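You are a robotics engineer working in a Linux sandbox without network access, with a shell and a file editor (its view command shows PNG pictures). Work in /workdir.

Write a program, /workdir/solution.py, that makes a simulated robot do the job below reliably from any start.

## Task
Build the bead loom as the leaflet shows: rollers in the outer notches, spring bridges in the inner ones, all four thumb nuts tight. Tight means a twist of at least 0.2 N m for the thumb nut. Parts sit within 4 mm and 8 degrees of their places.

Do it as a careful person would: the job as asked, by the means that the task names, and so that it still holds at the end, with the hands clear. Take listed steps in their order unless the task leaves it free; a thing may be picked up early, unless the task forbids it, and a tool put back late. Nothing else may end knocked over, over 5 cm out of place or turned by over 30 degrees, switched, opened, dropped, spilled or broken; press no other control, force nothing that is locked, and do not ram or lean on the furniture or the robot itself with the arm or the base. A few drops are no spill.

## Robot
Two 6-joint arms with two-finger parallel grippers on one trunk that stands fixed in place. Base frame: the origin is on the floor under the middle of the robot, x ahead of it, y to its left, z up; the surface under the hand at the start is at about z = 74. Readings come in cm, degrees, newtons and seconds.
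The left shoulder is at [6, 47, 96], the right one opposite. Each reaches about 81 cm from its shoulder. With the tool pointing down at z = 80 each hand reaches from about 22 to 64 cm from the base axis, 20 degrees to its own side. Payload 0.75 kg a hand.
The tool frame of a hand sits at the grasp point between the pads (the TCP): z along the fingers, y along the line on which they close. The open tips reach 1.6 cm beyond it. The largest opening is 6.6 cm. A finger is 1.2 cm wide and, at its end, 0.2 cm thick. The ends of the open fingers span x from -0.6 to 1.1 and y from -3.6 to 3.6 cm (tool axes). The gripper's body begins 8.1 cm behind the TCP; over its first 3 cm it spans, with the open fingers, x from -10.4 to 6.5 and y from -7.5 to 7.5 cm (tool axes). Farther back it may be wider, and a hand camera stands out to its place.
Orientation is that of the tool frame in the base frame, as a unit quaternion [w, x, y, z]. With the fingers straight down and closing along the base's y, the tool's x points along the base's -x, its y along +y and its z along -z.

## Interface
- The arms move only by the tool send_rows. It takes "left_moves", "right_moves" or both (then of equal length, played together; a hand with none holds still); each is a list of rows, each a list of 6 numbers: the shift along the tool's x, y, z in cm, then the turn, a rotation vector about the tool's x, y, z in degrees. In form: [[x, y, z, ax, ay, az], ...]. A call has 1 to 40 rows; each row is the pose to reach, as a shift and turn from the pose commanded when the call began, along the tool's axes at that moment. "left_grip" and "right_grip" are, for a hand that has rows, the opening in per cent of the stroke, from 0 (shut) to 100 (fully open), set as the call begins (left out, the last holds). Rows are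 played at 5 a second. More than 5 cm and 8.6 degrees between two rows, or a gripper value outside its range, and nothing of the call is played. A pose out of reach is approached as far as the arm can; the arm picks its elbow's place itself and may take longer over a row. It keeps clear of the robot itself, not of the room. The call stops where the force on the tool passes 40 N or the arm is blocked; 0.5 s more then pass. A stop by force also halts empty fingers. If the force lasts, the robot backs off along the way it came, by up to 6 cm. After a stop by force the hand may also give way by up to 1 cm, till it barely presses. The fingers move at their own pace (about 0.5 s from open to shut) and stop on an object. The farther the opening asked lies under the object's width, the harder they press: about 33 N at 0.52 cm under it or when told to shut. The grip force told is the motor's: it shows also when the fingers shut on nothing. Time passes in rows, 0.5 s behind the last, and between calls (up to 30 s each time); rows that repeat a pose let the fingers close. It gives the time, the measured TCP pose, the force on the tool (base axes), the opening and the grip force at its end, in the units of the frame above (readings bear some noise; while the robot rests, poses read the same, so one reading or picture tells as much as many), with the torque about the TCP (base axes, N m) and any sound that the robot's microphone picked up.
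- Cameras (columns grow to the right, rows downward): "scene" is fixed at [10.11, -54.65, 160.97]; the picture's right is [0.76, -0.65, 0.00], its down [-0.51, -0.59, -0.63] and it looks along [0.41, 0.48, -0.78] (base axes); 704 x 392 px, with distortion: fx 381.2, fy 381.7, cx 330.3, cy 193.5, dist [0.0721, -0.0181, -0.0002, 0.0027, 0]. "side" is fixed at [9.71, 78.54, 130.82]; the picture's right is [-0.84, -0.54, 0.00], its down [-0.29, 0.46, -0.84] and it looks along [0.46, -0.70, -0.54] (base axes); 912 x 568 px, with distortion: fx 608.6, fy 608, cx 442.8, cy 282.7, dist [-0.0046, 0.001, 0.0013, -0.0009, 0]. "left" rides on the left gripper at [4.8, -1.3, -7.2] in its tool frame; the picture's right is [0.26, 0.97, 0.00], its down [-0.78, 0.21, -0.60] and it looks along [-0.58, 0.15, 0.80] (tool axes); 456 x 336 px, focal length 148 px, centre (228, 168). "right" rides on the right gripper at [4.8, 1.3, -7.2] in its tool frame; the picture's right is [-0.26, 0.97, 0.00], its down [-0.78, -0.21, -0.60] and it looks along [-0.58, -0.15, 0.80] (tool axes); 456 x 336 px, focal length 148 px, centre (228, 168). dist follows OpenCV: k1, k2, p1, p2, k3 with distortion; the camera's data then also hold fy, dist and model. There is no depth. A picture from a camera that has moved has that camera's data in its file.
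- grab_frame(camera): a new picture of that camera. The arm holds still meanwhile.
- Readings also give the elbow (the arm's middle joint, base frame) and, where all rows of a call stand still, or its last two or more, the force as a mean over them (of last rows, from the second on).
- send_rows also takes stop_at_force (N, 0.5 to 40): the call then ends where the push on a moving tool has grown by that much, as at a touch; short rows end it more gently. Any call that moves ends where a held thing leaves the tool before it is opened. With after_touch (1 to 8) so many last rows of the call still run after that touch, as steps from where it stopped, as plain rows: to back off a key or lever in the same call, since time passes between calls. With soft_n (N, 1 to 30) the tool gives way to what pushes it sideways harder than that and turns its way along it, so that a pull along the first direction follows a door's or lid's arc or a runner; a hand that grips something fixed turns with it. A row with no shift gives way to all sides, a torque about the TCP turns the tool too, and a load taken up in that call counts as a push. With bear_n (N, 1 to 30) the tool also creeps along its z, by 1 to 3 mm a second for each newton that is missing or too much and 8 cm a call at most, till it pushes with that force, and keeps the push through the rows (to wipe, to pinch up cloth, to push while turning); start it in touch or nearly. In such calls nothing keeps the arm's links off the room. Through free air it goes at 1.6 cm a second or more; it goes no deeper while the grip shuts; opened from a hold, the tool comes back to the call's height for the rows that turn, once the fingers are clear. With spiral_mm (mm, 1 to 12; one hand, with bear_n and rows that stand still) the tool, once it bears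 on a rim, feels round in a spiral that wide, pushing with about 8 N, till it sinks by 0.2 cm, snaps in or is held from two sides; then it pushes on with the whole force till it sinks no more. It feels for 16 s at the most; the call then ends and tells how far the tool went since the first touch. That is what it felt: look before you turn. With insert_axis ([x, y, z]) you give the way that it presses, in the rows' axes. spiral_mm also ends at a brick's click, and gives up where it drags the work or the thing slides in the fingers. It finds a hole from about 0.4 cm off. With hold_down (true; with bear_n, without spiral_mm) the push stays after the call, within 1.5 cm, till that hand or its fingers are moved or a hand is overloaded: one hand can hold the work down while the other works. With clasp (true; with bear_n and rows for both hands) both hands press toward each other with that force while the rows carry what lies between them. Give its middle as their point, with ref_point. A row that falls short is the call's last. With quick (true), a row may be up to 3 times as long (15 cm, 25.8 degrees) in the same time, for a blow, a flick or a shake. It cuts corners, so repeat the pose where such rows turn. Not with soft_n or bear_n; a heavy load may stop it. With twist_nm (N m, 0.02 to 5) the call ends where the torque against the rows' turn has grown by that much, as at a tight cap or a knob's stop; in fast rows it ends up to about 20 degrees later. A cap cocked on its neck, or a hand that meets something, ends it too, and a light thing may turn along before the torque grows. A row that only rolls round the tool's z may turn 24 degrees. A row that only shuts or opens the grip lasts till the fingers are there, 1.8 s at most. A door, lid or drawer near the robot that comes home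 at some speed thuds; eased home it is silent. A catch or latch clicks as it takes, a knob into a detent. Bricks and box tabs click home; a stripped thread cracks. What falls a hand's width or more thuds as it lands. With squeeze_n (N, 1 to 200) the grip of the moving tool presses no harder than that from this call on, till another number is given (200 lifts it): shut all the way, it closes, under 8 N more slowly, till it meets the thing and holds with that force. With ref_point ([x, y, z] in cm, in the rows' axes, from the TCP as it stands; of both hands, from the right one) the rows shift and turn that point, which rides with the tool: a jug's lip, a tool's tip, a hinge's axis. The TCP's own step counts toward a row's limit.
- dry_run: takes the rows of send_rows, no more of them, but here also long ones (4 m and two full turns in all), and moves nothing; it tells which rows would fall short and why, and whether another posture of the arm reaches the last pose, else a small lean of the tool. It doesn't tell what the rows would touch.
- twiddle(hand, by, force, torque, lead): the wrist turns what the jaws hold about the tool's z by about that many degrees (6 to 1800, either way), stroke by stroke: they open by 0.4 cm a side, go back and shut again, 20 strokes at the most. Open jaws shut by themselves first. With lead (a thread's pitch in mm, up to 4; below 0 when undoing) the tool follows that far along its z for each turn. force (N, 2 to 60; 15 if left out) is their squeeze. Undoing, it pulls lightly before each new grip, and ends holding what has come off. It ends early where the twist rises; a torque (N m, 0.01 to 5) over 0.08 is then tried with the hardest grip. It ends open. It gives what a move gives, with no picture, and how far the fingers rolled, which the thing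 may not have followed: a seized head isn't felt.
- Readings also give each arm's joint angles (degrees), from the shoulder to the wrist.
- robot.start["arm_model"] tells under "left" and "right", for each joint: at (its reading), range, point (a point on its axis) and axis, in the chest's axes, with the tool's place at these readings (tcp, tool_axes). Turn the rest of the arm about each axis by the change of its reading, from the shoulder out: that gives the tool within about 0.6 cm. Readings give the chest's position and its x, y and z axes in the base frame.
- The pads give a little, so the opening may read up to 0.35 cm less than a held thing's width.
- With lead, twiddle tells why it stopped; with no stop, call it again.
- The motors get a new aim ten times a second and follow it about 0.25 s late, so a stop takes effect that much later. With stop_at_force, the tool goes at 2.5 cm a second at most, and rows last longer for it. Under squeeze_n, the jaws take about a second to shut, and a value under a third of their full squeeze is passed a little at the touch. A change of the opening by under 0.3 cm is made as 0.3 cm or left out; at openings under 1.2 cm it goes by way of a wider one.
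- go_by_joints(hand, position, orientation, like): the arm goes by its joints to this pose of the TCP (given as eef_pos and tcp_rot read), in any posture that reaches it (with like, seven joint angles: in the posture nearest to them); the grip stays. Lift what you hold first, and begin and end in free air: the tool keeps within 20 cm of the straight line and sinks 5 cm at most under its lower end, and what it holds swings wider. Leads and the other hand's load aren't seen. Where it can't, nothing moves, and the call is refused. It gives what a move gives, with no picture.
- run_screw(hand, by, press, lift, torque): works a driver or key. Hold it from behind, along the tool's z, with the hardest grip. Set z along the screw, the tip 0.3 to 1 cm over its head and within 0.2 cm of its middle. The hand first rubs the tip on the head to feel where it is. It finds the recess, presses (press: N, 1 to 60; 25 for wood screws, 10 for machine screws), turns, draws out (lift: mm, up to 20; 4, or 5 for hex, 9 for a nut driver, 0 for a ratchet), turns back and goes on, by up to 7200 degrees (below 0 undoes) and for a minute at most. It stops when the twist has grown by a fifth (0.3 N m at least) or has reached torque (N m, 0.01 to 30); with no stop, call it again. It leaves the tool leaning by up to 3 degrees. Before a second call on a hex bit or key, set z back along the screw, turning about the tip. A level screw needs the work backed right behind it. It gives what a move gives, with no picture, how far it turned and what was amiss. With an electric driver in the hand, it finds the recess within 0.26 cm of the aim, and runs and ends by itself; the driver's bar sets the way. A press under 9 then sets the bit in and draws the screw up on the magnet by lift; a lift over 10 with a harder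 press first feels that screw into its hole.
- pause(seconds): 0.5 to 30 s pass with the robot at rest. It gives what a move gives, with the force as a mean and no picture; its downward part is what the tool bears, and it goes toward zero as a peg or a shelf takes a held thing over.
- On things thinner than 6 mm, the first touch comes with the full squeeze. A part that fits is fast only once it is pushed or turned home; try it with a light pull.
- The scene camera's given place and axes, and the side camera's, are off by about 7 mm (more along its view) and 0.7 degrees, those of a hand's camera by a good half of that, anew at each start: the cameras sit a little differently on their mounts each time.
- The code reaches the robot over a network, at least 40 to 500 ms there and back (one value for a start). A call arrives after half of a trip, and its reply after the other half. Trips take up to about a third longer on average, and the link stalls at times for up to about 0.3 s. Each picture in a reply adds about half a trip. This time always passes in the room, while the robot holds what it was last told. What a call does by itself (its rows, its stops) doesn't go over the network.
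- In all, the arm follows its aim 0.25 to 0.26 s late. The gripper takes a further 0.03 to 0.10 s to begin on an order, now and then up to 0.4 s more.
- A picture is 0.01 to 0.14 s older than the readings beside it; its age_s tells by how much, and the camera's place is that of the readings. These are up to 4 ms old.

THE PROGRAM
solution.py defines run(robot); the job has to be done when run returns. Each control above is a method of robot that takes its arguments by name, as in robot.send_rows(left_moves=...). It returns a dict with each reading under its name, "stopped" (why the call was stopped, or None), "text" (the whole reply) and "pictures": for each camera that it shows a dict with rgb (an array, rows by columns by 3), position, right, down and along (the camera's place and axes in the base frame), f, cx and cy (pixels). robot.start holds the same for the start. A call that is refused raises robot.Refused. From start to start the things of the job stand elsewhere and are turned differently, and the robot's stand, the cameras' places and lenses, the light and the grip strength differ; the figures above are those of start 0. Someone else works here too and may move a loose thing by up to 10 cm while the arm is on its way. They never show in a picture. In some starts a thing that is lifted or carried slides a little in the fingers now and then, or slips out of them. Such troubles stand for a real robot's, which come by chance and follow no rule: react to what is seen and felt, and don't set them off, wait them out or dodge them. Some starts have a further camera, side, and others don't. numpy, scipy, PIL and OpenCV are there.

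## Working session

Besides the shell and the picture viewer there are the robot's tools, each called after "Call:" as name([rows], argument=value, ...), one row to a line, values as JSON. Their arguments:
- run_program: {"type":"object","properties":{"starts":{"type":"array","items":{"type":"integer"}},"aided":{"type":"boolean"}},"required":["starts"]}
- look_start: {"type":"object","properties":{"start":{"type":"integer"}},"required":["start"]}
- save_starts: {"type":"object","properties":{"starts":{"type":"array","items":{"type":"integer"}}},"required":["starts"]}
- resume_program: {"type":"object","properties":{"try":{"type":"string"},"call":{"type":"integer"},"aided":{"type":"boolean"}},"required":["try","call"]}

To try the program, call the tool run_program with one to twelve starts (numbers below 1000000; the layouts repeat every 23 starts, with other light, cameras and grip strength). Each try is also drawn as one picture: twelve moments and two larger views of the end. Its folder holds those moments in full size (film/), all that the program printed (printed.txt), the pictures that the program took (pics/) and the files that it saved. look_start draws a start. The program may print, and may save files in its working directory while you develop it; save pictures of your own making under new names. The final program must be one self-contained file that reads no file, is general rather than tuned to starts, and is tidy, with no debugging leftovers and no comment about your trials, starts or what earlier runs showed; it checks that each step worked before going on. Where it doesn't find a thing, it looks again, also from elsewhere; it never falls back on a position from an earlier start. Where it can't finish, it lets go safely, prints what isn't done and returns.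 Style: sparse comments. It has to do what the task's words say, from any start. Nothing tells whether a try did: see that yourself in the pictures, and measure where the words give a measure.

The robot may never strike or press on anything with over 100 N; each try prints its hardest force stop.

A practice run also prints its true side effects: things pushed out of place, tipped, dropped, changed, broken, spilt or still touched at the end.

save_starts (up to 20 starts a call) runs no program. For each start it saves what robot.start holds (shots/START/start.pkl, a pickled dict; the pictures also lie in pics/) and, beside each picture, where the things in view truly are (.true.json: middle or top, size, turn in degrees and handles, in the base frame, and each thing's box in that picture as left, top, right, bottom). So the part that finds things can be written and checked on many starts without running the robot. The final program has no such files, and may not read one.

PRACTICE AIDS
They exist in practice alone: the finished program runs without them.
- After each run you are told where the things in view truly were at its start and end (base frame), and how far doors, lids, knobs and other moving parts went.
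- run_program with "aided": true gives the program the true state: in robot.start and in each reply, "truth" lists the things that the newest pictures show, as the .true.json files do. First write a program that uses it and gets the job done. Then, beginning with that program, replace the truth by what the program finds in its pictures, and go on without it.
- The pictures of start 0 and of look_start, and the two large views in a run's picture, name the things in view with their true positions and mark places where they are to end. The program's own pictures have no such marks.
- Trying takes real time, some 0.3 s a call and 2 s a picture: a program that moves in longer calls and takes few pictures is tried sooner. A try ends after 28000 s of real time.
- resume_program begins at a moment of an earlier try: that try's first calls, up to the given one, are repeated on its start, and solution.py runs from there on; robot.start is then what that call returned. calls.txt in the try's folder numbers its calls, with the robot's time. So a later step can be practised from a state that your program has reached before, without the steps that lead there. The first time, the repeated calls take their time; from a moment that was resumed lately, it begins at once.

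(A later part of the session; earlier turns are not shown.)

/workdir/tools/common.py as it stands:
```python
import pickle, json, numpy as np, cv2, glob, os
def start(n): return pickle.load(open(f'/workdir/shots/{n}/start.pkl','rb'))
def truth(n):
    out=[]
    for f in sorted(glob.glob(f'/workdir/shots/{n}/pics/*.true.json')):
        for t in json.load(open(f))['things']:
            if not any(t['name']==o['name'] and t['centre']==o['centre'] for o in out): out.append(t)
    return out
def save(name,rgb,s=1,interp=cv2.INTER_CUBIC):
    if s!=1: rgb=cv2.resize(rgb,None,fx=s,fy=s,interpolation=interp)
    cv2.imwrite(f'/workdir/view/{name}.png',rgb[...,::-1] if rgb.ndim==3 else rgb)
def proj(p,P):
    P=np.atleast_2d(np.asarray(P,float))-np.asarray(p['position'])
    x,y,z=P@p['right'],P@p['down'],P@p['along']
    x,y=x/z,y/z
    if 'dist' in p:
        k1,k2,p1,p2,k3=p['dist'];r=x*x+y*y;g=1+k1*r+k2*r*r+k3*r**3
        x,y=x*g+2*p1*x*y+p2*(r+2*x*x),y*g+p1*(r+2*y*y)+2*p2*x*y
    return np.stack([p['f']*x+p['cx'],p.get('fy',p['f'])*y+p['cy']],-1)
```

View /workdir/view/a.png

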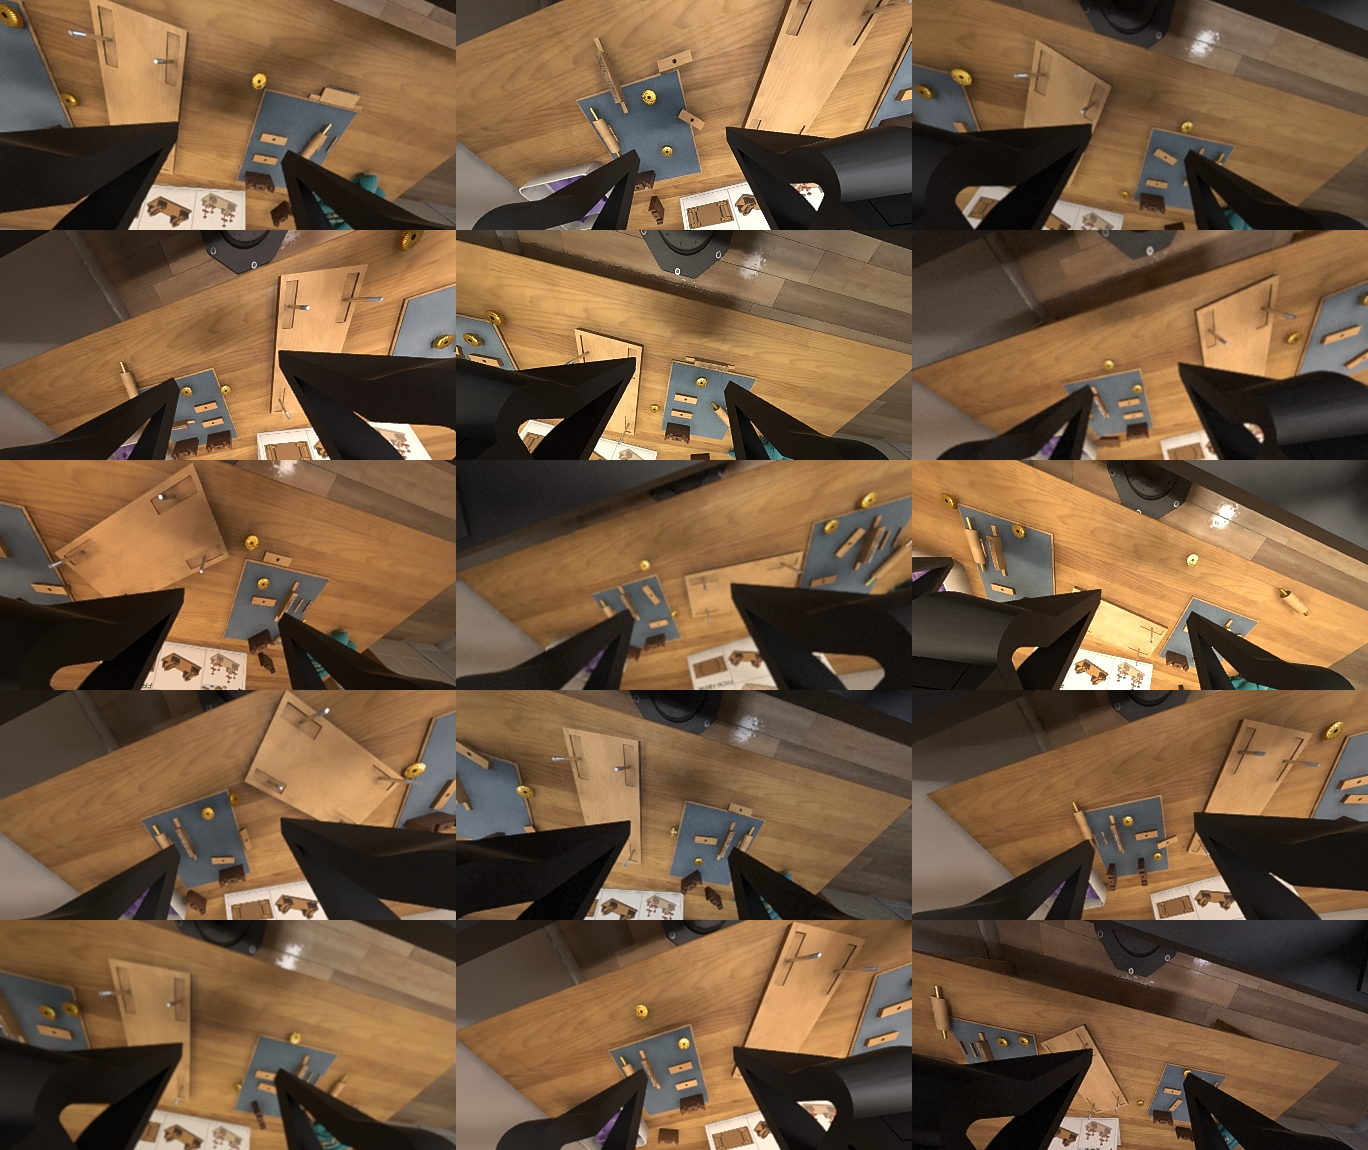

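View /workdir/view/b.png

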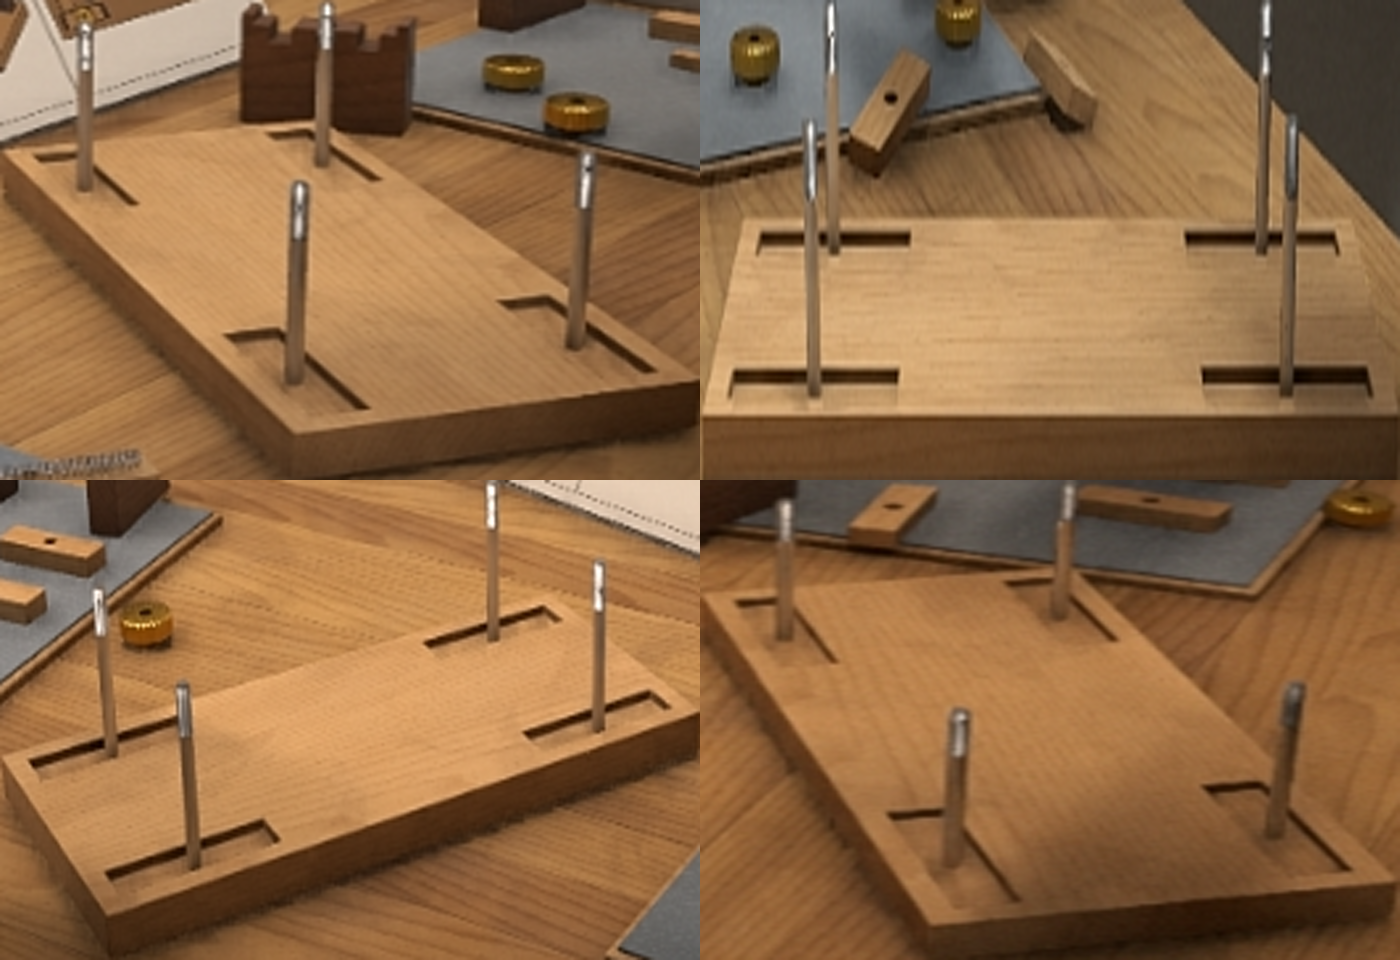

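```bash
mkdir -p /workdir/src /workdir/exp; cd /workdir
cat > src/a_math.py <<'E'
import base64
import itertools
import zlib

import cv2
import numpy as np
from scipy.spatial.transform import Rotation

X, Y, Z = np.eye(3)


def unit(v):
    return v / (np.linalg.norm(v, axis=-1, keepdims=True) + 1e-12)


def rot(v):
    """Rotation matrix of a rotation vector in degrees."""
    return cv2.Rodrigues(np.radians(np.asarray(v, float)))[0]


def rotvec(R):
    return np.degrees(Rotation.from_matrix(R[:3, :3]).as_rotvec())


def pose(p=(0, 0, 0), R=None):
    T = np.eye(4)
    T[:3, 3] = p
    if R is not None:
        T[:3, :3] = R
    return T


def inv(T):
    return pose(-T[:3, :3].T @ T[:3, 3], T[:3, :3].T)


def apply(T, P):
    return np.asarray(P, float) @ T[:3, :3].T + T[:3, 3]


def shifted(T, d):
    return pose(T[:3, 3] + d, T[:3, :3])


def frame(y, z):
    """Axes with exactly this z and with y as near to the given one as can be."""
    z = unit(np.asarray(z, float))
    x = unit(np.cross(y, z))
    return np.column_stack([x, np.cross(z, x), z])


def angle(a, b):
    return np.degrees(np.arctan2(np.linalg.norm(np.cross(a, b)), np.dot(a, b)))


def gap(A, B):
    return np.linalg.norm(A[:3, 3] - B[:3, 3]), np.linalg.norm(rotvec(A[:3, :3].T @ B[:3, :3]))


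def heading(deg):
    return np.array([np.cos(np.radians(deg)), np.sin(np.radians(deg)), 0.0])


def downward(yaw):
    """Tool axes with the fingers down and the camera looking along this heading."""
    return frame(heading(yaw + 90), -Z)
E
cat > exp/arm0.py <<'E'
import pickle, time
np.set_printoptions(precision=2,suppress=True,linewidth=200)
class Arm0:
    def __init__(s,bot,name):
        s.bot,s.name=bot,name; m=bot.robot.start['arm_model'][name]; P=np.array(m['point'])
        s.side=1 if name=='left' else -1
        s.shoulder=P[1]+bot.robot.start['chest position']
        s.l1,s.l2,s.l3=[np.linalg.norm(v) for v in (P[3]-P[1],P[5]-P[3],np.array(m['tcp'])-P[5])]
    def read(s):
        r=s.bot.state;q=r[s.name+'_tcp_rot']
        return pose(r[s.name+'_eef_pos'],Rotation.from_quat([*q[1:],q[0]]).as_matrix())
    def posture(s,T):
        z=T[:3,2];w=T[:3,3]-s.l3*z-s.shoulder;d=np.linalg.norm(w);n=unit(np.cross(Z,w))
        c=np.clip((d*d+s.l2**2-s.l1**2)/(2*d*s.l2),-1,1)
        f=rot(n*np.degrees(np.arccos(c)))@w/d;ax=unit(np.cross(f,z))
        return d,angle(n,ax),angle(f,z),np.degrees(np.arctan2(np.cross(ax,T[:3,1])@z,ax@T[:3,1]))
    def can(s,T):
        d,a,b,c=s.posture(T);return 20<d<59 and a<100 and 15<b<118 and abs(c)<168
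    def move(s,T,hold=2,step=4,turn=8,**k):
        A=s.read();r0,r1=s.posture(A)[3],s.posture(T)[3]
        n=int(max(1,np.linalg.norm(T[:3,3]-A[:3,3])/step,angle(A[:3,2],T[:3,2])/turn))
        while True:
            P=[A]
            for t in np.arange(1,n+1)/n:
                B=pose(A[:3,3]*(1-t)+T[:3,3]*t,frame(P[-1][:3,1],A[:3,2]*(1-t)+T[:3,2]*t))
                P.append(B@pose(R=rot(Z*(r0+(r1-r0)*t-s.posture(B)[3]))))
            g=np.array([gap(a,b) for a,b in zip(P,P[1:])]).max(0)
            if g[0]<=step+.01 and g[1]<=turn+.01: break
            n+=1
        P=P[1:]+[P[-1]]*hold
        for i in range(0,len(P),40):
            rows=[np.r_[(inv(A)@B)[:3,3],rotvec(inv(A)@B)].tolist() for B in P[i:i+40]]
            r=s.bot.call('send_rows',**{s.name+'_moves':rows},**{(s.name+'_grip' if a=='grip' else a):b for a,b in k.items()})
            A=P[i:i+40][-1]
            if r['stopped']: print('STOP',r['stopped']);break
        return r
class Bot0:
    def __init__(s,robot):
        s.robot=robot;s.state=dict(robot.start);s.log=[];s.arms={n:Arm0(s,n) for n in('left','right')}
    def call(s,f,**k):
        r=getattr(s.robot,f)(**k);s.state.update(r);return r
    def pic(s,cam,**extra):
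        r=s.call('grab_frame',camera=cam)
        s.log.append(dict(cam=cam,pic=r['pictures'][cam],truth=r.get('truth'),state={k:v for k,v in s.state.items() if k not in('pictures','truth','text')},**extra));return r['pictures'][cam]
    def dump(s): pickle.dump(s.log,open('log.pkl','wb'))
E
cat > exp/collect.py <<'E'
def run(robot):
    b=Bot0(robot);rng=np.random.default_rng(int(abs(robot.start['pictures']['scene']['position'][0])*100))
    T=robot.start['truth'];base=[t for t in T if t['name']=='loom base'][0];by=base['centre'][1]
    for a in b.arms.values(): a.move(pose([33,a.side*38,100],downward(0)))
    b.pic('scene')
    for a in b.arms.values():
        own=[t for t in T if (t['centre'][1]-by)*a.side>0 and t is not base]
        ys=[]
        for i in range(7): ys.append(('far',None))
        ys+=[('base',None)]*5+[('near',own[i]) for i in rng.permutation(len(own))]*2
        poses=[]
        for kind,t in ys:
            for tries in range(300):
                yaw=rng.uniform(-120,120)-a.side*25 if kind!='far' else rng.uniform(-50,50)
                tilt=rng.normal(0,8,3)*[1,1,0]
                R=rot(tilt)@downward(yaw)
                if kind=='far': p=np.array([rng.uniform(32,54),by+a.side*rng.uniform(0,48),rng.uniform(88,101)])
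                elif kind=='base': p=np.array(base['centre'])*[1,1,0]+[*rng.uniform(-12,12,2),rng.uniform(86.5,92)]
                else:
                    c=np.array(t['centre']);e=unit((c-a.shoulder)*[1,1,0]);dist=np.linalg.norm((c-a.shoulder)[:2])
                    R=rot(np.cross(e,Z)*np.clip((dist-54)*2.5,0,40)*rng.uniform(.5,1))@R
                    p=c-R[:,2]*rng.uniform(4,11)-R[:,0]*rng.uniform(0,5)+rng.normal(0,1,3)
                P=pose(p,R)
                tips=apply(P,[[0,3.6,1.6],[0,-3.6,1.6],[0,0,1.6]]);body=apply(P,[[x,y,z] for x,y,z in[(-10.4,0,-9),(6.5,0,-7),(0,7.5,-8),(0,-7.5,-8)]])
                ok=a.can(P) and tips[:,2].min()>78.5 and body[:,2].min()>85.5
                for o in T:
                    r=max(o['size'][:2])/2+2.5
                    if (np.linalg.norm(tips[:,:2]-o['centre'][:2],axis=1)<r).any() and tips[:,2].min()<o['foot_top_z'][1]+2.2: ok=False
                allp=np.vstack([tips,body])
                if ((allp[:,0]>58)&(abs(allp[:,1]-by)<27)).any(): ok=False
                if (tips[:,1].min()<by-36) and tips[:,2].min()<85: ok=False
                if ok: poses.append((P,yaw));break
        cur=None
        while poses:
            A=a.read();i=int(np.argmin([gap(A,P)[0]/4+abs(a.posture(A)[3]-a.posture(P)[3])/8 for P,_ in poses]));P,_=poses.pop(i)
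            lift=lambda M: shifted(M,Z*max(0,87.5-M[2,3])-Z*0) 
            if A[2,3]<87 : a.move(lift(A),hold=0)
            if P[2,3]<87: a.move(lift(P),hold=0)
            a.move(P,grip=float(rng.choice([100,100,70,45,20,0])))
            b.pic(a.name)
        a.move(shifted(a.read(),Z*6),hold=0)
        a.move(pose([33,a.side*38,100],downward(0)))
    b.dump();print(len(b.log))
E
cat src/a_math.py exp/arm0.py exp/collect.py > solution.py
```

```text
(no output)
```

Call:
run_program(starts=[2,4,6], aided=true)

```text
start 2: the program ran to its end; ended at 201 s after 155 calls; force stops 0; side effects: none; picture: runs/005_start2/film.png
truly, at the start (base frame, cm): loom base middle [51.1, -0.2, 78.4], turned -32.0 degrees; warp roller middle [49.5, 35.0, 75.9], turned -90.0 degrees; spring bridge middle [44.5, 22.5, 76.3], turned 149.0 degrees; loom cheek middle [62.0, 22.3, 77.5], turned -90.0 degrees; clamp bar middle [56.3, 22.3, 75.3], turned -90.0 degrees; loom cheek middle [74.0, 35.1, 76.7], turned -158.0 degrees; clamp bar middle [50.8, 22.3, 75.3], turned -90.0 degrees; warp roller middle [35.0, -49.0, 75.1], turned 39.0 degrees; spring bridge middle [49.1, -33.3, 76.3], turned -92.0 degrees; loom cheek middle [62.7, -17.8, 76.7], turned -158.0 degrees; clamp bar middle [40.9, -20.9, 74.9], turned 81.0 degrees; loom cheek middle [64.2, -37.0, 77.5], turned -90.0 degrees; clamp bar middle [55.3, -38.3, 75.3], turned -173.0 degrees; thumb nut middle [34.2, 20.2, 74.7], turned -7.0 degrees; thumb nut middle [61.2, 38.5, 75.1], turned -93.0 degrees; thumb nut middle [58.4, -25.6, 75.5], turned 13.0 degrees
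truly, at the end (base frame, cm): loom base middle [51.1, -0.2, 78.4], turned -32.0 degrees; warp roller middle [49.5, 35.0, 75.9], turned -90.0 degrees; spring bridge middle [44.5, 22.5, 76.3], turned 149.0 degrees; loom cheek middle [62.0, 22.3, 77.5], turned -90.0 degrees; clamp bar middle [56.3, 22.3, 75.3], turned -90.0 degrees; loom cheek middle [74.0, 35.1, 76.7], turned -158.0 degrees; clamp bar middle [50.8, 22.3, 75.3], turned -90.0 degrees; warp roller middle [35.0, -49.0, 75.1], turned 39.0 degrees; spring bridge middle [49.1, -33.3, 76.3], turned -92.0 degrees; loom cheek middle [62.7, -17.8, 76.7], turned -158.0 degrees; clamp bar middle [40.9, -20.9, 74.9], turned 81.0 degrees; loom cheek middle [64.2, -37.0, 77.5], turned -90.0 degrees; clamp bar middle [55.3, -38.3, 75.3], turned -173.0 degrees; thumb nut middle [34.2, 20.2, 74.7], turned -7.0 degrees; thumb nut middle [61.2, 38.5, 75.1], turned -93.0 degrees; thumb nut middle [58.4, -25.6, 75.5], turned 13.0 degrees
53

start 4: the program ran to its end; ended at 194 s after 161 calls; force stops 0; side effects: none; picture: runs/005_start4/film.png
truly, at the start (base frame, cm): loom base middle [44.6, -0.2, 78.4], turned -21.0 degrees; warp roller middle [44.5, 35.0, 75.9], turned -90.0 degrees; spring bridge middle [44.5, 30.0, 76.3], turned -90.0 degrees; loom cheek middle [57.0, 22.3, 77.5], turned -90.0 degrees; clamp bar middle [51.3, 22.3, 75.3], turned -90.0 degrees; loom cheek middle [57.3, 29.4, 77.5], turned -17.0 degrees; clamp bar middle [35.3, 30.9, 74.5], turned -90.0 degrees; warp roller middle [44.5, -38.0, 75.9], turned -90.0 degrees; spring bridge middle [35.2, -31.7, 76.1], turned -91.0 degrees; loom cheek middle [69.4, -35.9, 76.7], turned 1.0 degrees; clamp bar middle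 [35.8, -20.4, 74.9], turned -89.0 degrees; loom cheek middle [57.0, -35.7, 77.5], turned -90.0 degrees; clamp bar middle [45.8, -19.8, 75.2], turned 43.0 degrees; thumb nut middle [30.8, 15.0, 74.7], turned 171.0 degrees; thumb nut middle [40.0, 24.9, 75.5], turned 90.0 degrees; thumb nut middle [39.6, -26.4, 75.5], turned 173.0 degrees
truly, at the end (base frame, cm): loom base middle [44.6, -0.2, 78.4], turned -21.0 degrees; warp roller middle [44.5, 35.0, 75.9], turned -90.0 degrees; spring bridge middle [44.5, 30.0, 76.3], turned -90.0 degrees; loom cheek middle [57.0, 22.3, 77.5], turned -90.0 degrees; clamp bar middle [51.3, 22.3, 75.3], turned -90.0 degrees; loom cheek middle [57.3, 29.4, 77.5], turned -17.0 degrees; clamp bar middle [35.3, 30.9, 74.5], turned -90.0 degrees; warp roller middle [44.5, -38.0, 75.9], turned -90.0 degrees; spring bridge middle [35.2, -31.7, 76.1], turned -91.0 degrees; loom cheek middle [69.4, -35.9, 76.7], turned 1.0 degrees; clamp bar middle [35.8, -20.4, 74.9], turned -89.0 degrees; loom cheek middle [57.0, -35.7, 77.5], turned -90.0 degrees; clamp bar middle [45.8, -19.8, 75.2], turned 43.0 degrees; thumb nut middle [30.8, 15.0, 74.7], turned 171.0 degrees; thumb nut middle [40.0, 24.9, 75.5], turned 90.0 degrees; thumb nut middle [39.6, -26.4, 75.5], turned 173.0 degrees
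55

start 6: the program ran to its end; ended at 180 s after 158 calls; force stops 0; side effects: none; picture: runs/005_start6/film.png
truly, at the start (base frame, cm): loom base middle [47.1, -5.9, 78.4], turned -11.0 degrees; warp roller middle [31.1, 37.6, 75.1], turned 157.0 degrees; spring bridge middle [49.5, 25.0, 76.3], turned -90.0 degrees; loom cheek middle [62.0, 17.3, 77.5], turned -90.0 degrees; clamp bar middle [56.3, 17.3, 75.3], turned -90.0 degrees; loom cheek middle [69.2, 29.2, 74.9], turned 86.0 degrees; clamp bar middle [52.4, 30.1, 75.3], turned -175.0 degrees; warp roller middle [41.9, -45.5, 75.7], turned 79.0 degrees; spring bridge middle [55.7, -41.5, 76.3], turned 175.0 degrees; loom cheek middle [63.8, -31.1, 77.5], turned -91.0 degrees; clamp bar middle [58.1, -31.0, 75.3], turned -91.0 degrees; loom cheek middle [63.6, -41.5, 77.5], turned -91.0 degrees; clamp bar middle [52.6, -30.9, 75.3], turned -91.0 degrees; thumb nut middle [33.0, 9.8, 74.7], turned 170.0 degrees; thumb nut middle [51.7, 20.5, 75.5], turned 158.0 degrees; thumb nut middle [49.6, -24.7, 74.8], turned 41.0 degrees
truly, at the end (base frame, cm): loom base middle [47.1, -5.9, 78.4], turned -11.0 degrees; warp roller middle [31.1, 37.6, 75.1], turned 157.0 degrees; spring bridge middle [49.5, 25.0, 76.3], turned -90.0 degrees; loom cheek middle [62.0, 17.3, 77.5], turned -90.0 degrees; clamp bar middle [56.3, 17.3, 75.3], turned -90.0 degrees; loom cheek middle [69.2, 29.2, 74.9], turned 86.0 degrees; clamp bar middle [52.4, 30.1, 75.3], turned -175.0 degrees; warp roller middle [41.9, -45.5, 75.7], turned 79.0 degrees; spring bridge middle [55.7, -41.5, 76.3], turned 175.0 degrees; loom cheek middle [63.8, -31.1, 77.5], turned -91.0 degrees; clamp bar middle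 [58.1, -31.0, 75.3], turned -91.0 degrees; loom cheek middle [63.6, -41.5, 77.5], turned -91.0 degrees; clamp bar middle [52.6, -30.9, 75.3], turned -91.0 degrees; thumb nut middle [33.0, 9.8, 74.7], turned 170.0 degrees; thumb nut middle [51.7, 20.5, 75.5], turned 158.0 degrees; thumb nut middle [49.6, -24.7, 74.8], turned 41.0 degrees
54
```

```bash
ls /workdir/runs
```

```text
003_start6
004_start0
005_start2
005_start4
005_start6
```

```bash
cd /workdir; cat > src/b_shapes.py <<'E'


# ---------------------------------------------------------------- shapes (cm)

class Shape:
    """A union of boxes (low, high) and rods (axis, centre, radius, half length), with the edges that show."""

    def __init__(self, boxes=(), rods=(), holes=(), step=0.25):
        self.boxes = np.array(boxes, float).reshape(-1, 2, 3)
        self.rods = [(a, np.array(c, float), r, h) for a, c, r, h in rods]
        self.step = step
        edges = [self.creases()] if len(boxes) else []
        for a, c, r, h in self.rods:
            edges += [self.ring(a, c + s * h * np.eye(3)[a], r) for s in (-1, 1)]
        edges += [self.ring(2, np.array(c, float), r) for c, r in holes]
        self.edges = np.vstack(edges)
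        self.low, self.high = self.edges[:, :3].min(0), self.edges[:, :3].max(0)
        self.middle = (self.low + self.high) / 2
        self.radius = np.linalg.norm(self.high - self.low) / 2

    def along(self, a, b):
        n = max(1, round(np.linalg.norm(b - a) / self.step))
        return np.hstack([a + np.outer((np.arange(n) + 0.5) / n, b - a), np.tile((b - a) / n, (n, 1))])

    def ring(self, axis, centre, radius):
        n = max(10, round(2 * np.pi * radius / self.step))
        t = np.arange(n)[:, None] * 2 * np.pi / n
        u, v = np.eye(3)[axis - 2], np.eye(3)[axis - 1]
        return np.hstack([centre + radius * (np.cos(t) * u + np.sin(t) * v),
                          2 * np.pi * radius / n * (np.cos(t) * v - np.sin(t) * u)])

    def creases(self):
        cuts = [np.unique(self.boxes[:, :, i].round(4)) for i in range(3)]
        out = []
        for a in range(3):
            u, v, w = np.eye(3)[[a - 2, a - 1, a]]
            probes = 0.01 * np.array([u + v, u - v, -u - v, v - u])
            for s, t, i in itertools.product(cuts[a - 2], cuts[a - 1], range(len(cuts[a]) - 1)):
                p, q = (s * u + t * v + c * w for c in cuts[a][i:i + 2])
                P = ((p + q) / 2 + probes)[:, None]
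                if ((P > self.boxes[:, 0]) & (P < self.boxes[:, 1])).all(2).any(1).sum() % 2:
                    out.append(self.along(p, q))
        return np.vstack(out)

    def outline(self, eye):
        """Points and tangents of all edges, with the rods' contours as seen from the eye."""
        out = [self.edges]
        for a, c, r, h in self.rods:
            w = np.eye(3)[a]
            v = (eye - c) * (1 - w)
            k = r / (np.linalg.norm(v) + 1e-9)
            for s in (-1, 1) if k < 1 else ():
                p = c + r * (k * unit(v) + s * np.sqrt(1 - k * k) * np.cross(w, unit(v)))
                out.append(self.along(p - h * w, p + h * w))
        return np.vstack(out)

    def hit(self, eye, D, shrink=0.0):
        """Where the rays eye + t D first enter the shape; inf where they miss it."""
        D = np.where(np.abs(D) < 1e-9, 1e-9, D)
        best = np.full(len(D), np.inf)
        for low, high in self.boxes:
            a, b = (low + shrink - eye) / D, (high - shrink - eye) / D
            t0, t1 = np.minimum(a, b).max(1), np.maximum(a, b).min(1)
            best = np.where((t0 < t1) & (t0 > 0), np.minimum(best, t0), best)
        for k, c, r, h in self.rods:
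            e, flat = eye - c, 1 - np.eye(3)[k]
            A, B = (D * D) @ flat, D @ (e * flat)
            root = np.sqrt(np.maximum(B * B - A * (e * e @ flat - (r - shrink) ** 2), 0))
            a, b = (shrink - h - e[k]) / D[:, k], (h - shrink - e[k]) / D[:, k]
            t0 = np.maximum((-B - root) / A, np.minimum(a, b))
            t1 = np.minimum((root - B) / A, np.maximum(a, b))
            best = np.where((t0 < t1) & (t0 > 0), np.minimum(best, t0), best)
        return best

    def distance(self, P):
        """Signed distance of points from the surface."""
        q = [np.maximum(low - P, P - high) for low, high in self.boxes]
        for k, c, r, h in self.rods:
            e = P - c
            q.append(np.stack([np.hypot(e[:, k - 1], e[:, k - 2]) - r, np.abs(e[:, k]) - h,
                               np.full(len(P), -9.0)], 1))
        q = np.array(q)
        return (np.linalg.norm(np.maximum(q, 0), axis=2) + np.minimum(q.max(2), 0)).min(0)


def block(x, y, z):
    """A box from three spans; a single number is a half width."""
    return np.array([(-s, s) if np.isscalar(s) else sorted(s) for s in (x, y, z)]).T


TABLE, MAT = 74.0, 0.8
STUD_X, STUD_Y, STUD_TOP, PLATE, POCKET = 10.0, 4.8, 8.9, 1.8, 1.4
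NOTCH_X, NOTCH_Z, SEAT_Z = 1.9, 4.2, 4.9
SIGNS = (-1, 1)

SHAPES = {
    'base': Shape(
        [block(14.5, 6.7, (0, POCKET)), block(14.5, STUD_Y - 1.0, (0, PLATE)), block(STUD_X - 3.6, 6.7, (0, PLATE))]
        + [block(14.5, (s * (STUD_Y + 1.0), s * 6.7), (0, PLATE)) for s in SIGNS]
        + [block((s * (STUD_X + 3.6), s * 14.5), 6.7, (0, PLATE)) for s in SIGNS],
        [(2, (s * STUD_X, t * STUD_Y, (STUD_TOP + POCKET) / 2), 0.23, (STUD_TOP - POCKET) / 2)
         for s in SIGNS for t in SIGNS], step=0.45),
    'cheek': Shape(
        [block(3.5, 0.9, (0, NOTCH_Z)), block(NOTCH_X - 0.48, 0.9, (0, SEAT_Z))]
        + [block((s * (NOTCH_X + 0.48), s * 3.5), 0.9, (0, SEAT_Z)) for s in SIGNS]
        + [block((s * 3.1, s * 3.5), 0.9, (0, 5.5)) for s in SIGNS],
        holes=[((0, 0, SEAT_Z), 0.34), ((0, 0, 0), 0.34)]),
    'roller': Shape(rods=[(0, (0, 0, 0), 1.1, 3.7), (0, (0, 0, 0), 0.4, 6.0)]),
    'bridge': Shape([block(3.7, 0.6, (0, 2.4)), block(5.8, 0.4, (0, 0.8))], [(0, (0, 0, 2.65), 0.25, 3.2)]),
    'bar': Shape([block(2.9, 0.9, (0, 1.1))], holes=[((0, 0, 1.1), 0.33), ((0, 0, 0), 0.33)]),
    'nut': Shape(rods=[(2, (0, 0, 0.9), 1.3, 0.5), (2, (0, 0, 0.2), 0.7, 0.2)],
                 holes=[((0, 0, 1.4), 0.3), ((0, 0, 0), 0.3)], step=0.2),
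}
E
cat > tools/lib0.py <<'E'
import sys
from common import *
for f in ('a_math','b_shapes'): exec(open(f'/workdir/src/{f}.py').read())
np.set_printoptions(precision=2,suppress=True,linewidth=200)
KIND={'loom base':'base','loom cheek':'cheek','warp roller':'roller','spring bridge':'bridge','clamp bar':'bar','thumb nut':'nut'}
def campose(p):
    U,_,V=np.linalg.svd(np.column_stack([p['right'],p['down'],p['along']]));return pose(p['position'],U@V)
def truth_pose(t):
    k=KIND[t['name']];S=SHAPES[k];yaw=t['yaw']+(90 if k in('roller','bridge') else 0)
    R=rot(Z*yaw);sure=t['tilt']<=1
    if k=='roller':
        sure=t['tilt']<=2 
    return k,pose(np.array(t['centre'])-R@S.middle,R),sure
def pj(p,C,P):
    Q=apply(inv(C),P);z=np.maximum(Q[:,2:],.5);x,y=(Q[:,:2]/z).T
    if 'dist' in p:
        k1,k2,p1,p2,k3=p['dist'];r=x*x+y*y;g=1+k1*r+k2*r*r+k3*r**3
        x,y=x*g+2*p1*x*y+p2*(r+2*x*x),y*g+p1*(r+2*y*y)+2*p2*x*y
    return np.stack([p['f']*x+p['cx'],p.get('fy',p['f'])*y+p['cy']],-1),Q
def visible(p,C,bodies,which=None):
    eye=C[:3,3];E=[];ids=[];L=[]
    for i,(k,T) in enumerate(bodies):
        if which is not None and i not in which: continue
        e=SHAPES[k].outline(apply(inv(T),eye));L.append(e);E.append(np.hstack([apply(T,e[:,:3]),e[:,3:]@T[:3,:3].T]));ids+=[i]*len(e)
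    E=np.vstack(E);ids=np.array(ids);L=np.vstack(L)
    u,Q=pj(p,C,E[:,:3]);h,w=p['rgb'].shape[:2]
    ok=(Q[:,2]>2)&(u[:,0]>2)&(u[:,1]>2)&(u[:,0]<w-3)&(u[:,1]<h-3)
    E,ids,L=E[ok],ids[ok],L[ok];D=E[:,:3]-eye;ok=np.ones(len(E),bool);Dn=unit(D)
    for k,T in bodies:
        S=SHAPES[k];c=apply(T,S.middle)-eye;m=ok&(np.linalg.norm(np.cross(Dn,c),axis=1)<S.radius)
        if m.any(): ok[m]=S.hit(apply(inv(T),eye),D[m]@T[:3,:3],0.03)>1
    return E[ok],ids[ok],L[ok]
def overlay(p,C,bodies,s=3,rgb=None):
    im=cv2.resize(p['rgb'] if rgb is None else rgb,None,fx=s,fy=s,interpolation=cv2.INTER_CUBIC)
    E,ids,_=visible(p,C,bodies);u,_=pj(p,C,E[:,:3])
    for x,y in (u+.5)*s-.5: cv2.circle(im,(int(round(x)),int(round(y))),0 if s<3 else 1,(0,255,0),-1)
    return im
def feat(rgb):
    f=np.log(rgb.astype(np.float32)+12);m=f.mean(2,keepdims=True)
    return m+2.0*(f-m)
def profile(F,u,n,r):
    s=np.arange(-r-1,r+1.01,.5);t=np.stack([-n[:,1],n[:,0]],1);acc=0
    for k in(-1,0,1):
        q=((u+k*t)[:,None]+s[None,:,None]*n[:,None]).astype(np.float32)
        acc=acc+cv2.remap(F,q[...,0],q[...,1],cv2.INTER_LINEAR,borderMode=cv2.BORDER_REPLICATE)/3
    g=np.linalg.norm(acc[:,2:]-acc[:,:-2],axis=2)
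    return s[1:-1],g
def fingerish(rgb):
    f=cv2.GaussianBlur(rgb,(0,0),1).astype(float);mx=f.max(2);ch=mx-f.min(2)
    return ((mx<45)&(ch<9+.1*mx))|((mx<110)&(ch<.12*mx))
def measure(p,F,C,E,r,bad=None):
    u,Q=pj(p,C,E[:,:3]);u2,_=pj(p,C,E[:,:3]+E[:,3:]*.1);t=(u2-u)*10;ln=np.linalg.norm(t,axis=1);t=unit(t);n=np.stack([t[:,1],-t[:,0]],1)
    s,g=profile(F,u,n,r)
    pk=(g[:,1:-1]>=g[:,:-2])&(g[:,1:-1]>g[:,2:]);sc=pk*np.sqrt(np.minimum(g[:,1:-1],.5))*np.exp(-.5*(s[1:-1]/(.6*r))**2)
    j=sc.argmax(1)+1;i=np.arange(len(j));a,b,c=g[i,j-1],g[i,j],g[i,j+1]
    d=s[j]+.5*np.clip(.5*(a-c)/np.minimum(a-2*b+c,-1e-6),-.5,.5)
    w=np.minimum(ln,3)/3*np.clip((b-.04)/.12,0,1)*(sc.max(1)>0)
    if bad is not None: w=w*~bad[u[:,1].astype(int),u[:,0].astype(int)]
    J=(n[:,0:1]*(C[:3,0]-Q[:,0:1]/Q[:,2:]*C[:3,2])+n[:,1:2]*(C[:3,1]-Q[:,1:2]/Q[:,2:]*C[:3,2]))*p['f']/Q[:,2:]
    return d,w,J,np.minimum(ln,3)/3
def twist(T,x,about):
    R=rot(x[3:]);return pose(about+R@(T[:3,3]-about)+x[:3],R@T[:3,:3])
def fit_cam(p,F,C,bodies,which,sched,bad=None,C0=None,sig=(1.,4.)):
    C0=C if C0 is None else C0
    for r in sched:
        E,ids,L=visible(p,C,bodies,which)
        if len(E)<10: return C,0,0
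        d,w,J,ln=measure(p,F,C,E,r,bad)
        A=-np.hstack([J,np.radians(np.cross(E[:,:3]-C[:3,3],J))])
        pr=np.repeat(1/np.array(sig)**2,3)*10;e0=np.r_[C0[:3,3]-C[:3,3],rotvec(C0[:3,:3]@C[:3,:3].T)];x=np.zeros(6)
        for it in range(4):
            W=w/(1+((d-A@x)/(.25*r+.1))**2)
            x=np.linalg.solve(A.T@(A*W[:,None])+np.diag(pr),A.T@(W*d)+pr*e0)
        C=twist(C,x,C[:3,3])
    s=(w*np.exp(-.5*(d/.6)**2)).sum()
    return C,s,s/ln.sum()
E
cd tools; python3 -c "
from lib0 import *
ims=[]
for n in (4,2):
    p=start(n)['pictures']['side'];B=[truth_pose(t) for t in truth(n)];wh=[i for i,b in enumerate(B) if b[2]];B=[b[:2] for b in B]
    F=feat(p['rgb']);C0=campose(p);best=None;rng=np.random.default_rng(0)
    for k in range(12):
        C,s,q=fit_cam(p,F,twist(C0,np.r_[0,0,0,rng.normal(0,.6,3)],C0[:3,3]),B,wh,[8,6,4,3,2,2],C0=C0)
        if best is None or s>best[1]: best=C,s,q
    print(best[1:],gap(best[0],C0))
    if n==4: save('a',overlay(p,best[0],B,3)[750:1600,450:1850])
"
```

```text
(np.float64(1192.576608484129), np.float64(0.6494011142950916)) (np.float64(1.4341929380872764), np.float64(0.23825147169658442))
(np.float64(1091.5283865325607), np.float64(0.6171505878616347)) (np.float64(0.44637647412964493), np.float64(0.37280173666074706))
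```

View /workdir/view/a.png

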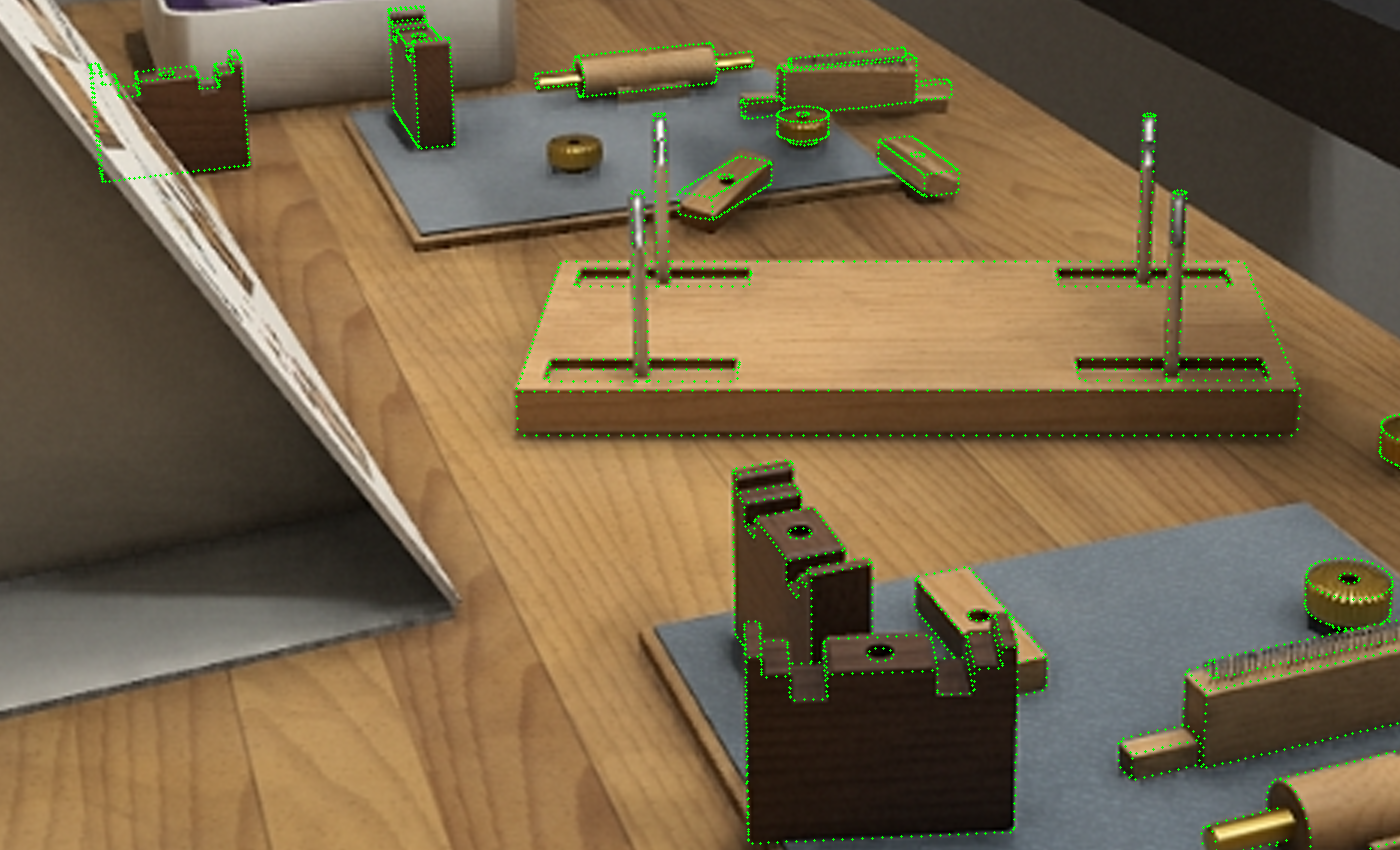

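```bash
cd /workdir/tools; cat > fitcams.py <<'E'
import os; os.environ['OPENBLAS_NUM_THREADS']='1'
from lib0 import *
import time
from multiprocessing import Pool
cv2.setNumThreads(1)
def job(e):
    p=e['pic'];B=[truth_pose(t) for t in e['truth']];wh=[i for i,b in enumerate(B) if b[2]];B=[b[:2] for b in B]
    F=feat(p['rgb']);C0=campose(p);bad=cv2.dilate(fingerish(p['rgb']).astype(np.uint8),np.ones((3,3)))>0
    bad[:110]=False
    E,ids,L=visible(p,C0,B,wh)
    Fb=cv2.GaussianBlur(F,(0,0),1.2);gx,gy=cv2.Sobel(Fb,-1,1,0)/8,cv2.Sobel(Fb,-1,0,1)/8
    G=np.stack([np.minimum(np.linalg.norm(gx*np.cos(a)+gy*np.sin(a),axis=2),.08)*~bad for a in np.arange(8)*np.pi/8]);G=G-G.mean(0)
    G=np.stack([cv2.GaussianBlur(g,(0,0),1.2) for g in G.astype('f')])
    u,_=pj(p,C0,E[:,:3]);u2,_=pj(p,C0,E[:,:3]+E[:,3:]*.1);t=(u2-u)*10;ln=np.minimum(np.linalg.norm(t,axis=1),3);ob=np.round((np.arctan2(t[:,1],t[:,0])+np.pi/2)/(np.pi/8)).astype(int)%8
    sel=np.random.default_rng(0).permutation(len(E))[:500];P=E[sel,:3];ob=ob[sel];ln=ln[sel]
    piv=C0[:3,3]+Z*8;c=[]
    for a in itertools.product(np.arange(-8,8.1,.8),np.arange(-8,8.1,.8),np.arange(-4,4.1,2)):
        C=twist(C0,np.r_[0,0,0,a],piv);u=np.round(pj(p,C,P)[0]).astype(int);ok=(u>=0).all(1)&(u[:,0]<456)&(u[:,1]<336)
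        c.append(((G[ob[ok],u[ok,1],u[ok,0]]*ln[ok]).sum(),a))
    c.sort(reverse=True);best=None;used=[]
    for s,a in c:
        if any(np.linalg.norm(np.subtract(a,b))<2.1 for b in used): continue
        used.append(a)
        C,s,q=fit_cam(p,F,twist(C0,np.r_[0,0,0,a],piv),B,wh,[7,5,4,3,3,2,2],bad,C0=C0,sig=(2.,6.))
        if best is None or s>best[1]: best=C,s,q
        if len(used)==5:break
    return best
if __name__=='__main__':
  for d in sys.argv[1:]:
    log=[e for e in pickle.load(open(d+'/log.pkl','rb')) if e['cam']!='scene']
    t=time.time()
    with Pool(2) as P: R=P.map(job,log)
    pickle.dump(R,open(d+'/cams.pkl','wb'));print(d,time.time()-t)
E
python3 fitcams.py ../runs/005_start*; python3 -c "
from lib0 import *
for d in ['../runs/005_start2','../runs/005_start6']:
  log=[e for e in pickle.load(open(d+'/log.pkl','rb')) if e['cam']!='scene'];R=pickle.load(open(d+'/cams.pkl','rb'))
  for e,(C,s,q) in list(zip(log,R))[::2]:
    C0=campose(e['pic']);st=e['state'];h=e['cam'];qq=st[h+'_tcp_rot'];T0=pose(st[h+'_eef_pos'],Rotation.from_quat([*qq[1:],qq[0]]).as_matrix());T=C@inv(C0)@T0
    ev=unit((T0[:3,3]-[6,47*(1 if h=='left' else -1),0])*[1,1,0]);A=np.array([ev,np.cross(Z,ev),Z])
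    print(h[0],'%4.0f %.2f'%(s,q),'dp',A@(T[:3,3]-T0[:3,3]),'dr',A@rotvec(T[:3,:3]@T0[:3,:3].T),np.round(st[h+'_joint angles']).astype(int)[[0,1,3,4,5,6]])
"
```

```text
../runs/005_start2 14.539528369903564
../runs/005_start4 15.625971555709839
../runs/005_start6 15.558782815933228
l  304 0.59 dp [ 0.34 -0.1   1.  ] dr [ 0.26 -0.85  1.2 ] [ 10 -17 136  -7  44  21]
l  247 0.25 dp [ 0.09 -0.24 -0.62] dr [ 0.4  -2.87  1.29] [32 18 83  8 87 -8]
l  668 0.49 dp [ 0.49 -0.13 -0.04] dr [-0.2  -1.66  1.52] [37 34 72 13 60 13]
l  303 0.48 dp [ 0.44 -0.33 -0.01] dr [-0.67 -1.97  1.23] [46 52 42  8 70  7]
l  557 0.52 dp [ 0.39 -0.19 -0.12] dr [-0.02 -1.78  1.13] [43 37 64  1 71 45]
l  256 0.35 dp [ 0.09 -0.05 -0.36] dr [ 0.25 -1.62  0.77] [38 37 77 -9 80 89]
l  287 0.51 dp [-0.06 -0.01 -0.03] dr [-0.65 -2.01  0.86] [ 21  41  72 -11  48 109]
l  125 0.66 dp [ 0.09  0.11 -0.05] dr [-0.01 -1.03  1.14] [ 15  21 109   0  38 100]
l  164 0.71 dp [ 0.38  0.13 -0.06] dr [ 0.02 -1.32  1.04] [13 18 77 -6 84 59]
l  110 0.35 dp [ 0.39 -0.2  -0.17] dr [-0.54 -1.11  0.99] [ 13  57  43 -10  84  -5]
l  136 0.76 dp [ 0.23 -0.42  0.45] dr [-1.02 -1.89  1.06] [ 14  47  60 -14  44  -8]
l  387 0.30 dp [ 0.47 -0.53  0.04] dr [-0.89 -1.53  0.84] [ 23  16 105 -15  51 -28]
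l  571 0.43 dp [ 0.21 -0.78 -0.15] dr [-0.65 -1.49  1.08] [ 36  35  80  -4  72 -85]
l  599 0.48 dp [-0.01 -0.68  0.04] dr [-0.65 -2.2   1.16] [  27   26  100    8   22 -118]
r  102 0.22 dp [ 0.03  0.74 -0.29] dr [ 2.    2.08 -0.44] [  3   0 121   7  64  15]
r  268 0.30 dp [-0.38  0.17 -0.58] dr [1.89 2.32 0.24] [ 43  28  63  -4 102  30]
r  399 0.34 dp [-0.34 -0.26 -0.64] dr [1.06 1.83 0.25] [46 40 64  0 63 27]
r  497 0.50 dp [-1.02 -0.61 -0.67] dr [2.7  2.2  0.23] [ 49  50  44  -3  95 -44]
r  204 0.15 dp [-0.49  0.57 -0.44] dr [ 2.45  1.07 -0.74] [ 13  45  66   8  85 -25]
r  460 0.37 dp [-0.41 -0.84 -1.1 ] dr [ 0.48  1.95 -1.14] [ 17  31  85 -18  42 -57]
r   63 0.10 dp [2.03 0.95 1.05] dr [ 5.13 -5.91  1.65] [ -7  11 112   5  61 -22]
r  410 0.31 dp [-0.56 -0.59 -0.34] dr [ 1.01  4.49 -1.01] [ 19  36  83  -7  57 -81]
r  377 0.46 dp [-0.46 -0.65 -0.82] dr [2.35 2.17 0.44] [  37   40   63   12   70 -110]
r  273 0.51 dp [ 0.15  0.24 -0.75] dr [ 1.25  2.33 -0.48] [ 28 -14 128  -2  54  58]
r   89 0.19 dp [ 1.07  0.15 -0.2 ] dr [-0.5  -1.2   3.44] [ 40  26 103 -17  51 107]
r  176 0.30 dp [ 0.25 -0.09  0.  ] dr [ 2.16  2.85 -0.01] [14 36 76 12 55 63]
l  177 0.29 dp [0.58 0.39 0.38] dr [-0.11  2.19 -1.79] [30 22 73 -3 90 24]
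l  337 0.31 dp [0.58 0.27 0.21] dr [-0.05  1.86 -2.21] [31 29 84  7 65  4]
l  237 0.33 dp [ 0.48 -0.05  0.22] dr [ 0.51  1.63 -1.49] [ 20  30  88   0  48 -10]
l    0 0.00 dp [-2.28  1.7  -0.89] dr [5.72 9.76 4.  ] [13 53 52  6 46  1]
l  504 0.58 dp [ 0.22 -0.08  0.12] dr [-0.06  2.1  -1.75] [ 44  53  36  -2  82 -40]
l  451 0.50 dp [0.37 0.1  0.2 ] dr [ 0.    1.8  -1.93] [ 49  38  70   5  63 -18]
l  392 0.38 dp [0.15 0.7  0.21] dr [ 0.03  1.61 -1.83] [55 38 52  4 91 46]
l  254 0.41 dp [-0.02  0.87  0.34] dr [ 0.7   2.56 -1.14] [ 56  36  76 -12  63  94]
l  254 0.47 dp [-0.53  0.7   0.32] dr [-0.17  1.69 -2.08] [ 46  48  48  12  92 134]
l  333 0.66 dp [0.26 0.81 0.23] dr [-0.24  2.26 -1.88] [22 37 79 -1 64 72]
l  128 0.44 dp [0.33 0.52 0.31] dr [-1.11  1.38 -2.04] [ 11   2 138  13  40  32]
l  285 0.30 dp [ 0.09 -0.5   0.2 ] dr [ 0.    1.71 -1.89] [ 23  28  85   6  64 -80]
l  593 0.44 dp [-0.19 -0.35  0.11] dr [ 0.6   2.53 -1.25] [ 40  33  81 -13  60 -84]
l  520 0.43 dp [-0.44 -0.39  0.15] dr [ 0.35  2.   -2.01] [  30   40   71    7   59 -118]
r  222 0.40 dp [ 0.24 -0.39 -0.46] dr [ 2.96  0.63 -3.17] [ 18   9 109   1  62  39]
r  223 0.35 dp [ 0.28 -0.46 -0.42] dr [ 0.86  0.35 -4.36] [ 15  29 100  15  38  54]
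r  341 0.54 dp [-0.09 -0.73 -0.54] dr [ 3.19  0.53 -3.53] [13 35 78  2 50 95]
r  179 0.29 dp [-0.15 -0.58 -0.65] dr [ 1.77  0.3  -3.97] [22 32 89 -6 53 85]
r  456 0.55 dp [-0.6  -0.62 -0.54] dr [ 3.45  1.16 -2.44] [ 56  40  58  -5  70 127]
r  163 0.16 dp [0.17 0.2  0.65] dr [ 2.24  0.04 -2.24] [28 14 92 20 86 -6]
r  298 0.26 dp [ 0.35  0.36 -0.17] dr [ 2.88  0.13 -3.51] [ 23   9 109  -1  64 -18]
r  438 0.77 dp [ 0.21 -0.07 -0.51] dr [ 3.36  0.49 -2.58] [ 10  49  45  -8  81 -25]
r  381 0.37 dp [ 0.79  0.34 -0.19] dr [ 3.38  0.7  -3.35] [ -1  15 108  15  57 -50]
r  496 0.42 dp [ 0.18  0.13 -0.27] dr [ 2.18  1.34 -3.91] [ 15  12 119  -9  47 -83]
r  498 0.54 dp [ 0.12  0.13 -0.31] dr [ 3.35  1.36 -3.19] [  17   33   89   12   46 -130]
r  544 0.63 dp [-0.44  0.05 -0.67] dr [ 3.85  0.94 -2.5 ] [ 49  36  63 -11  85 -86]
r  533 0.66 dp [-0.02  0.17 -0.4 ] dr [ 3.64  0.45 -3.09] [ 45  26  89   5  69 -48]
```

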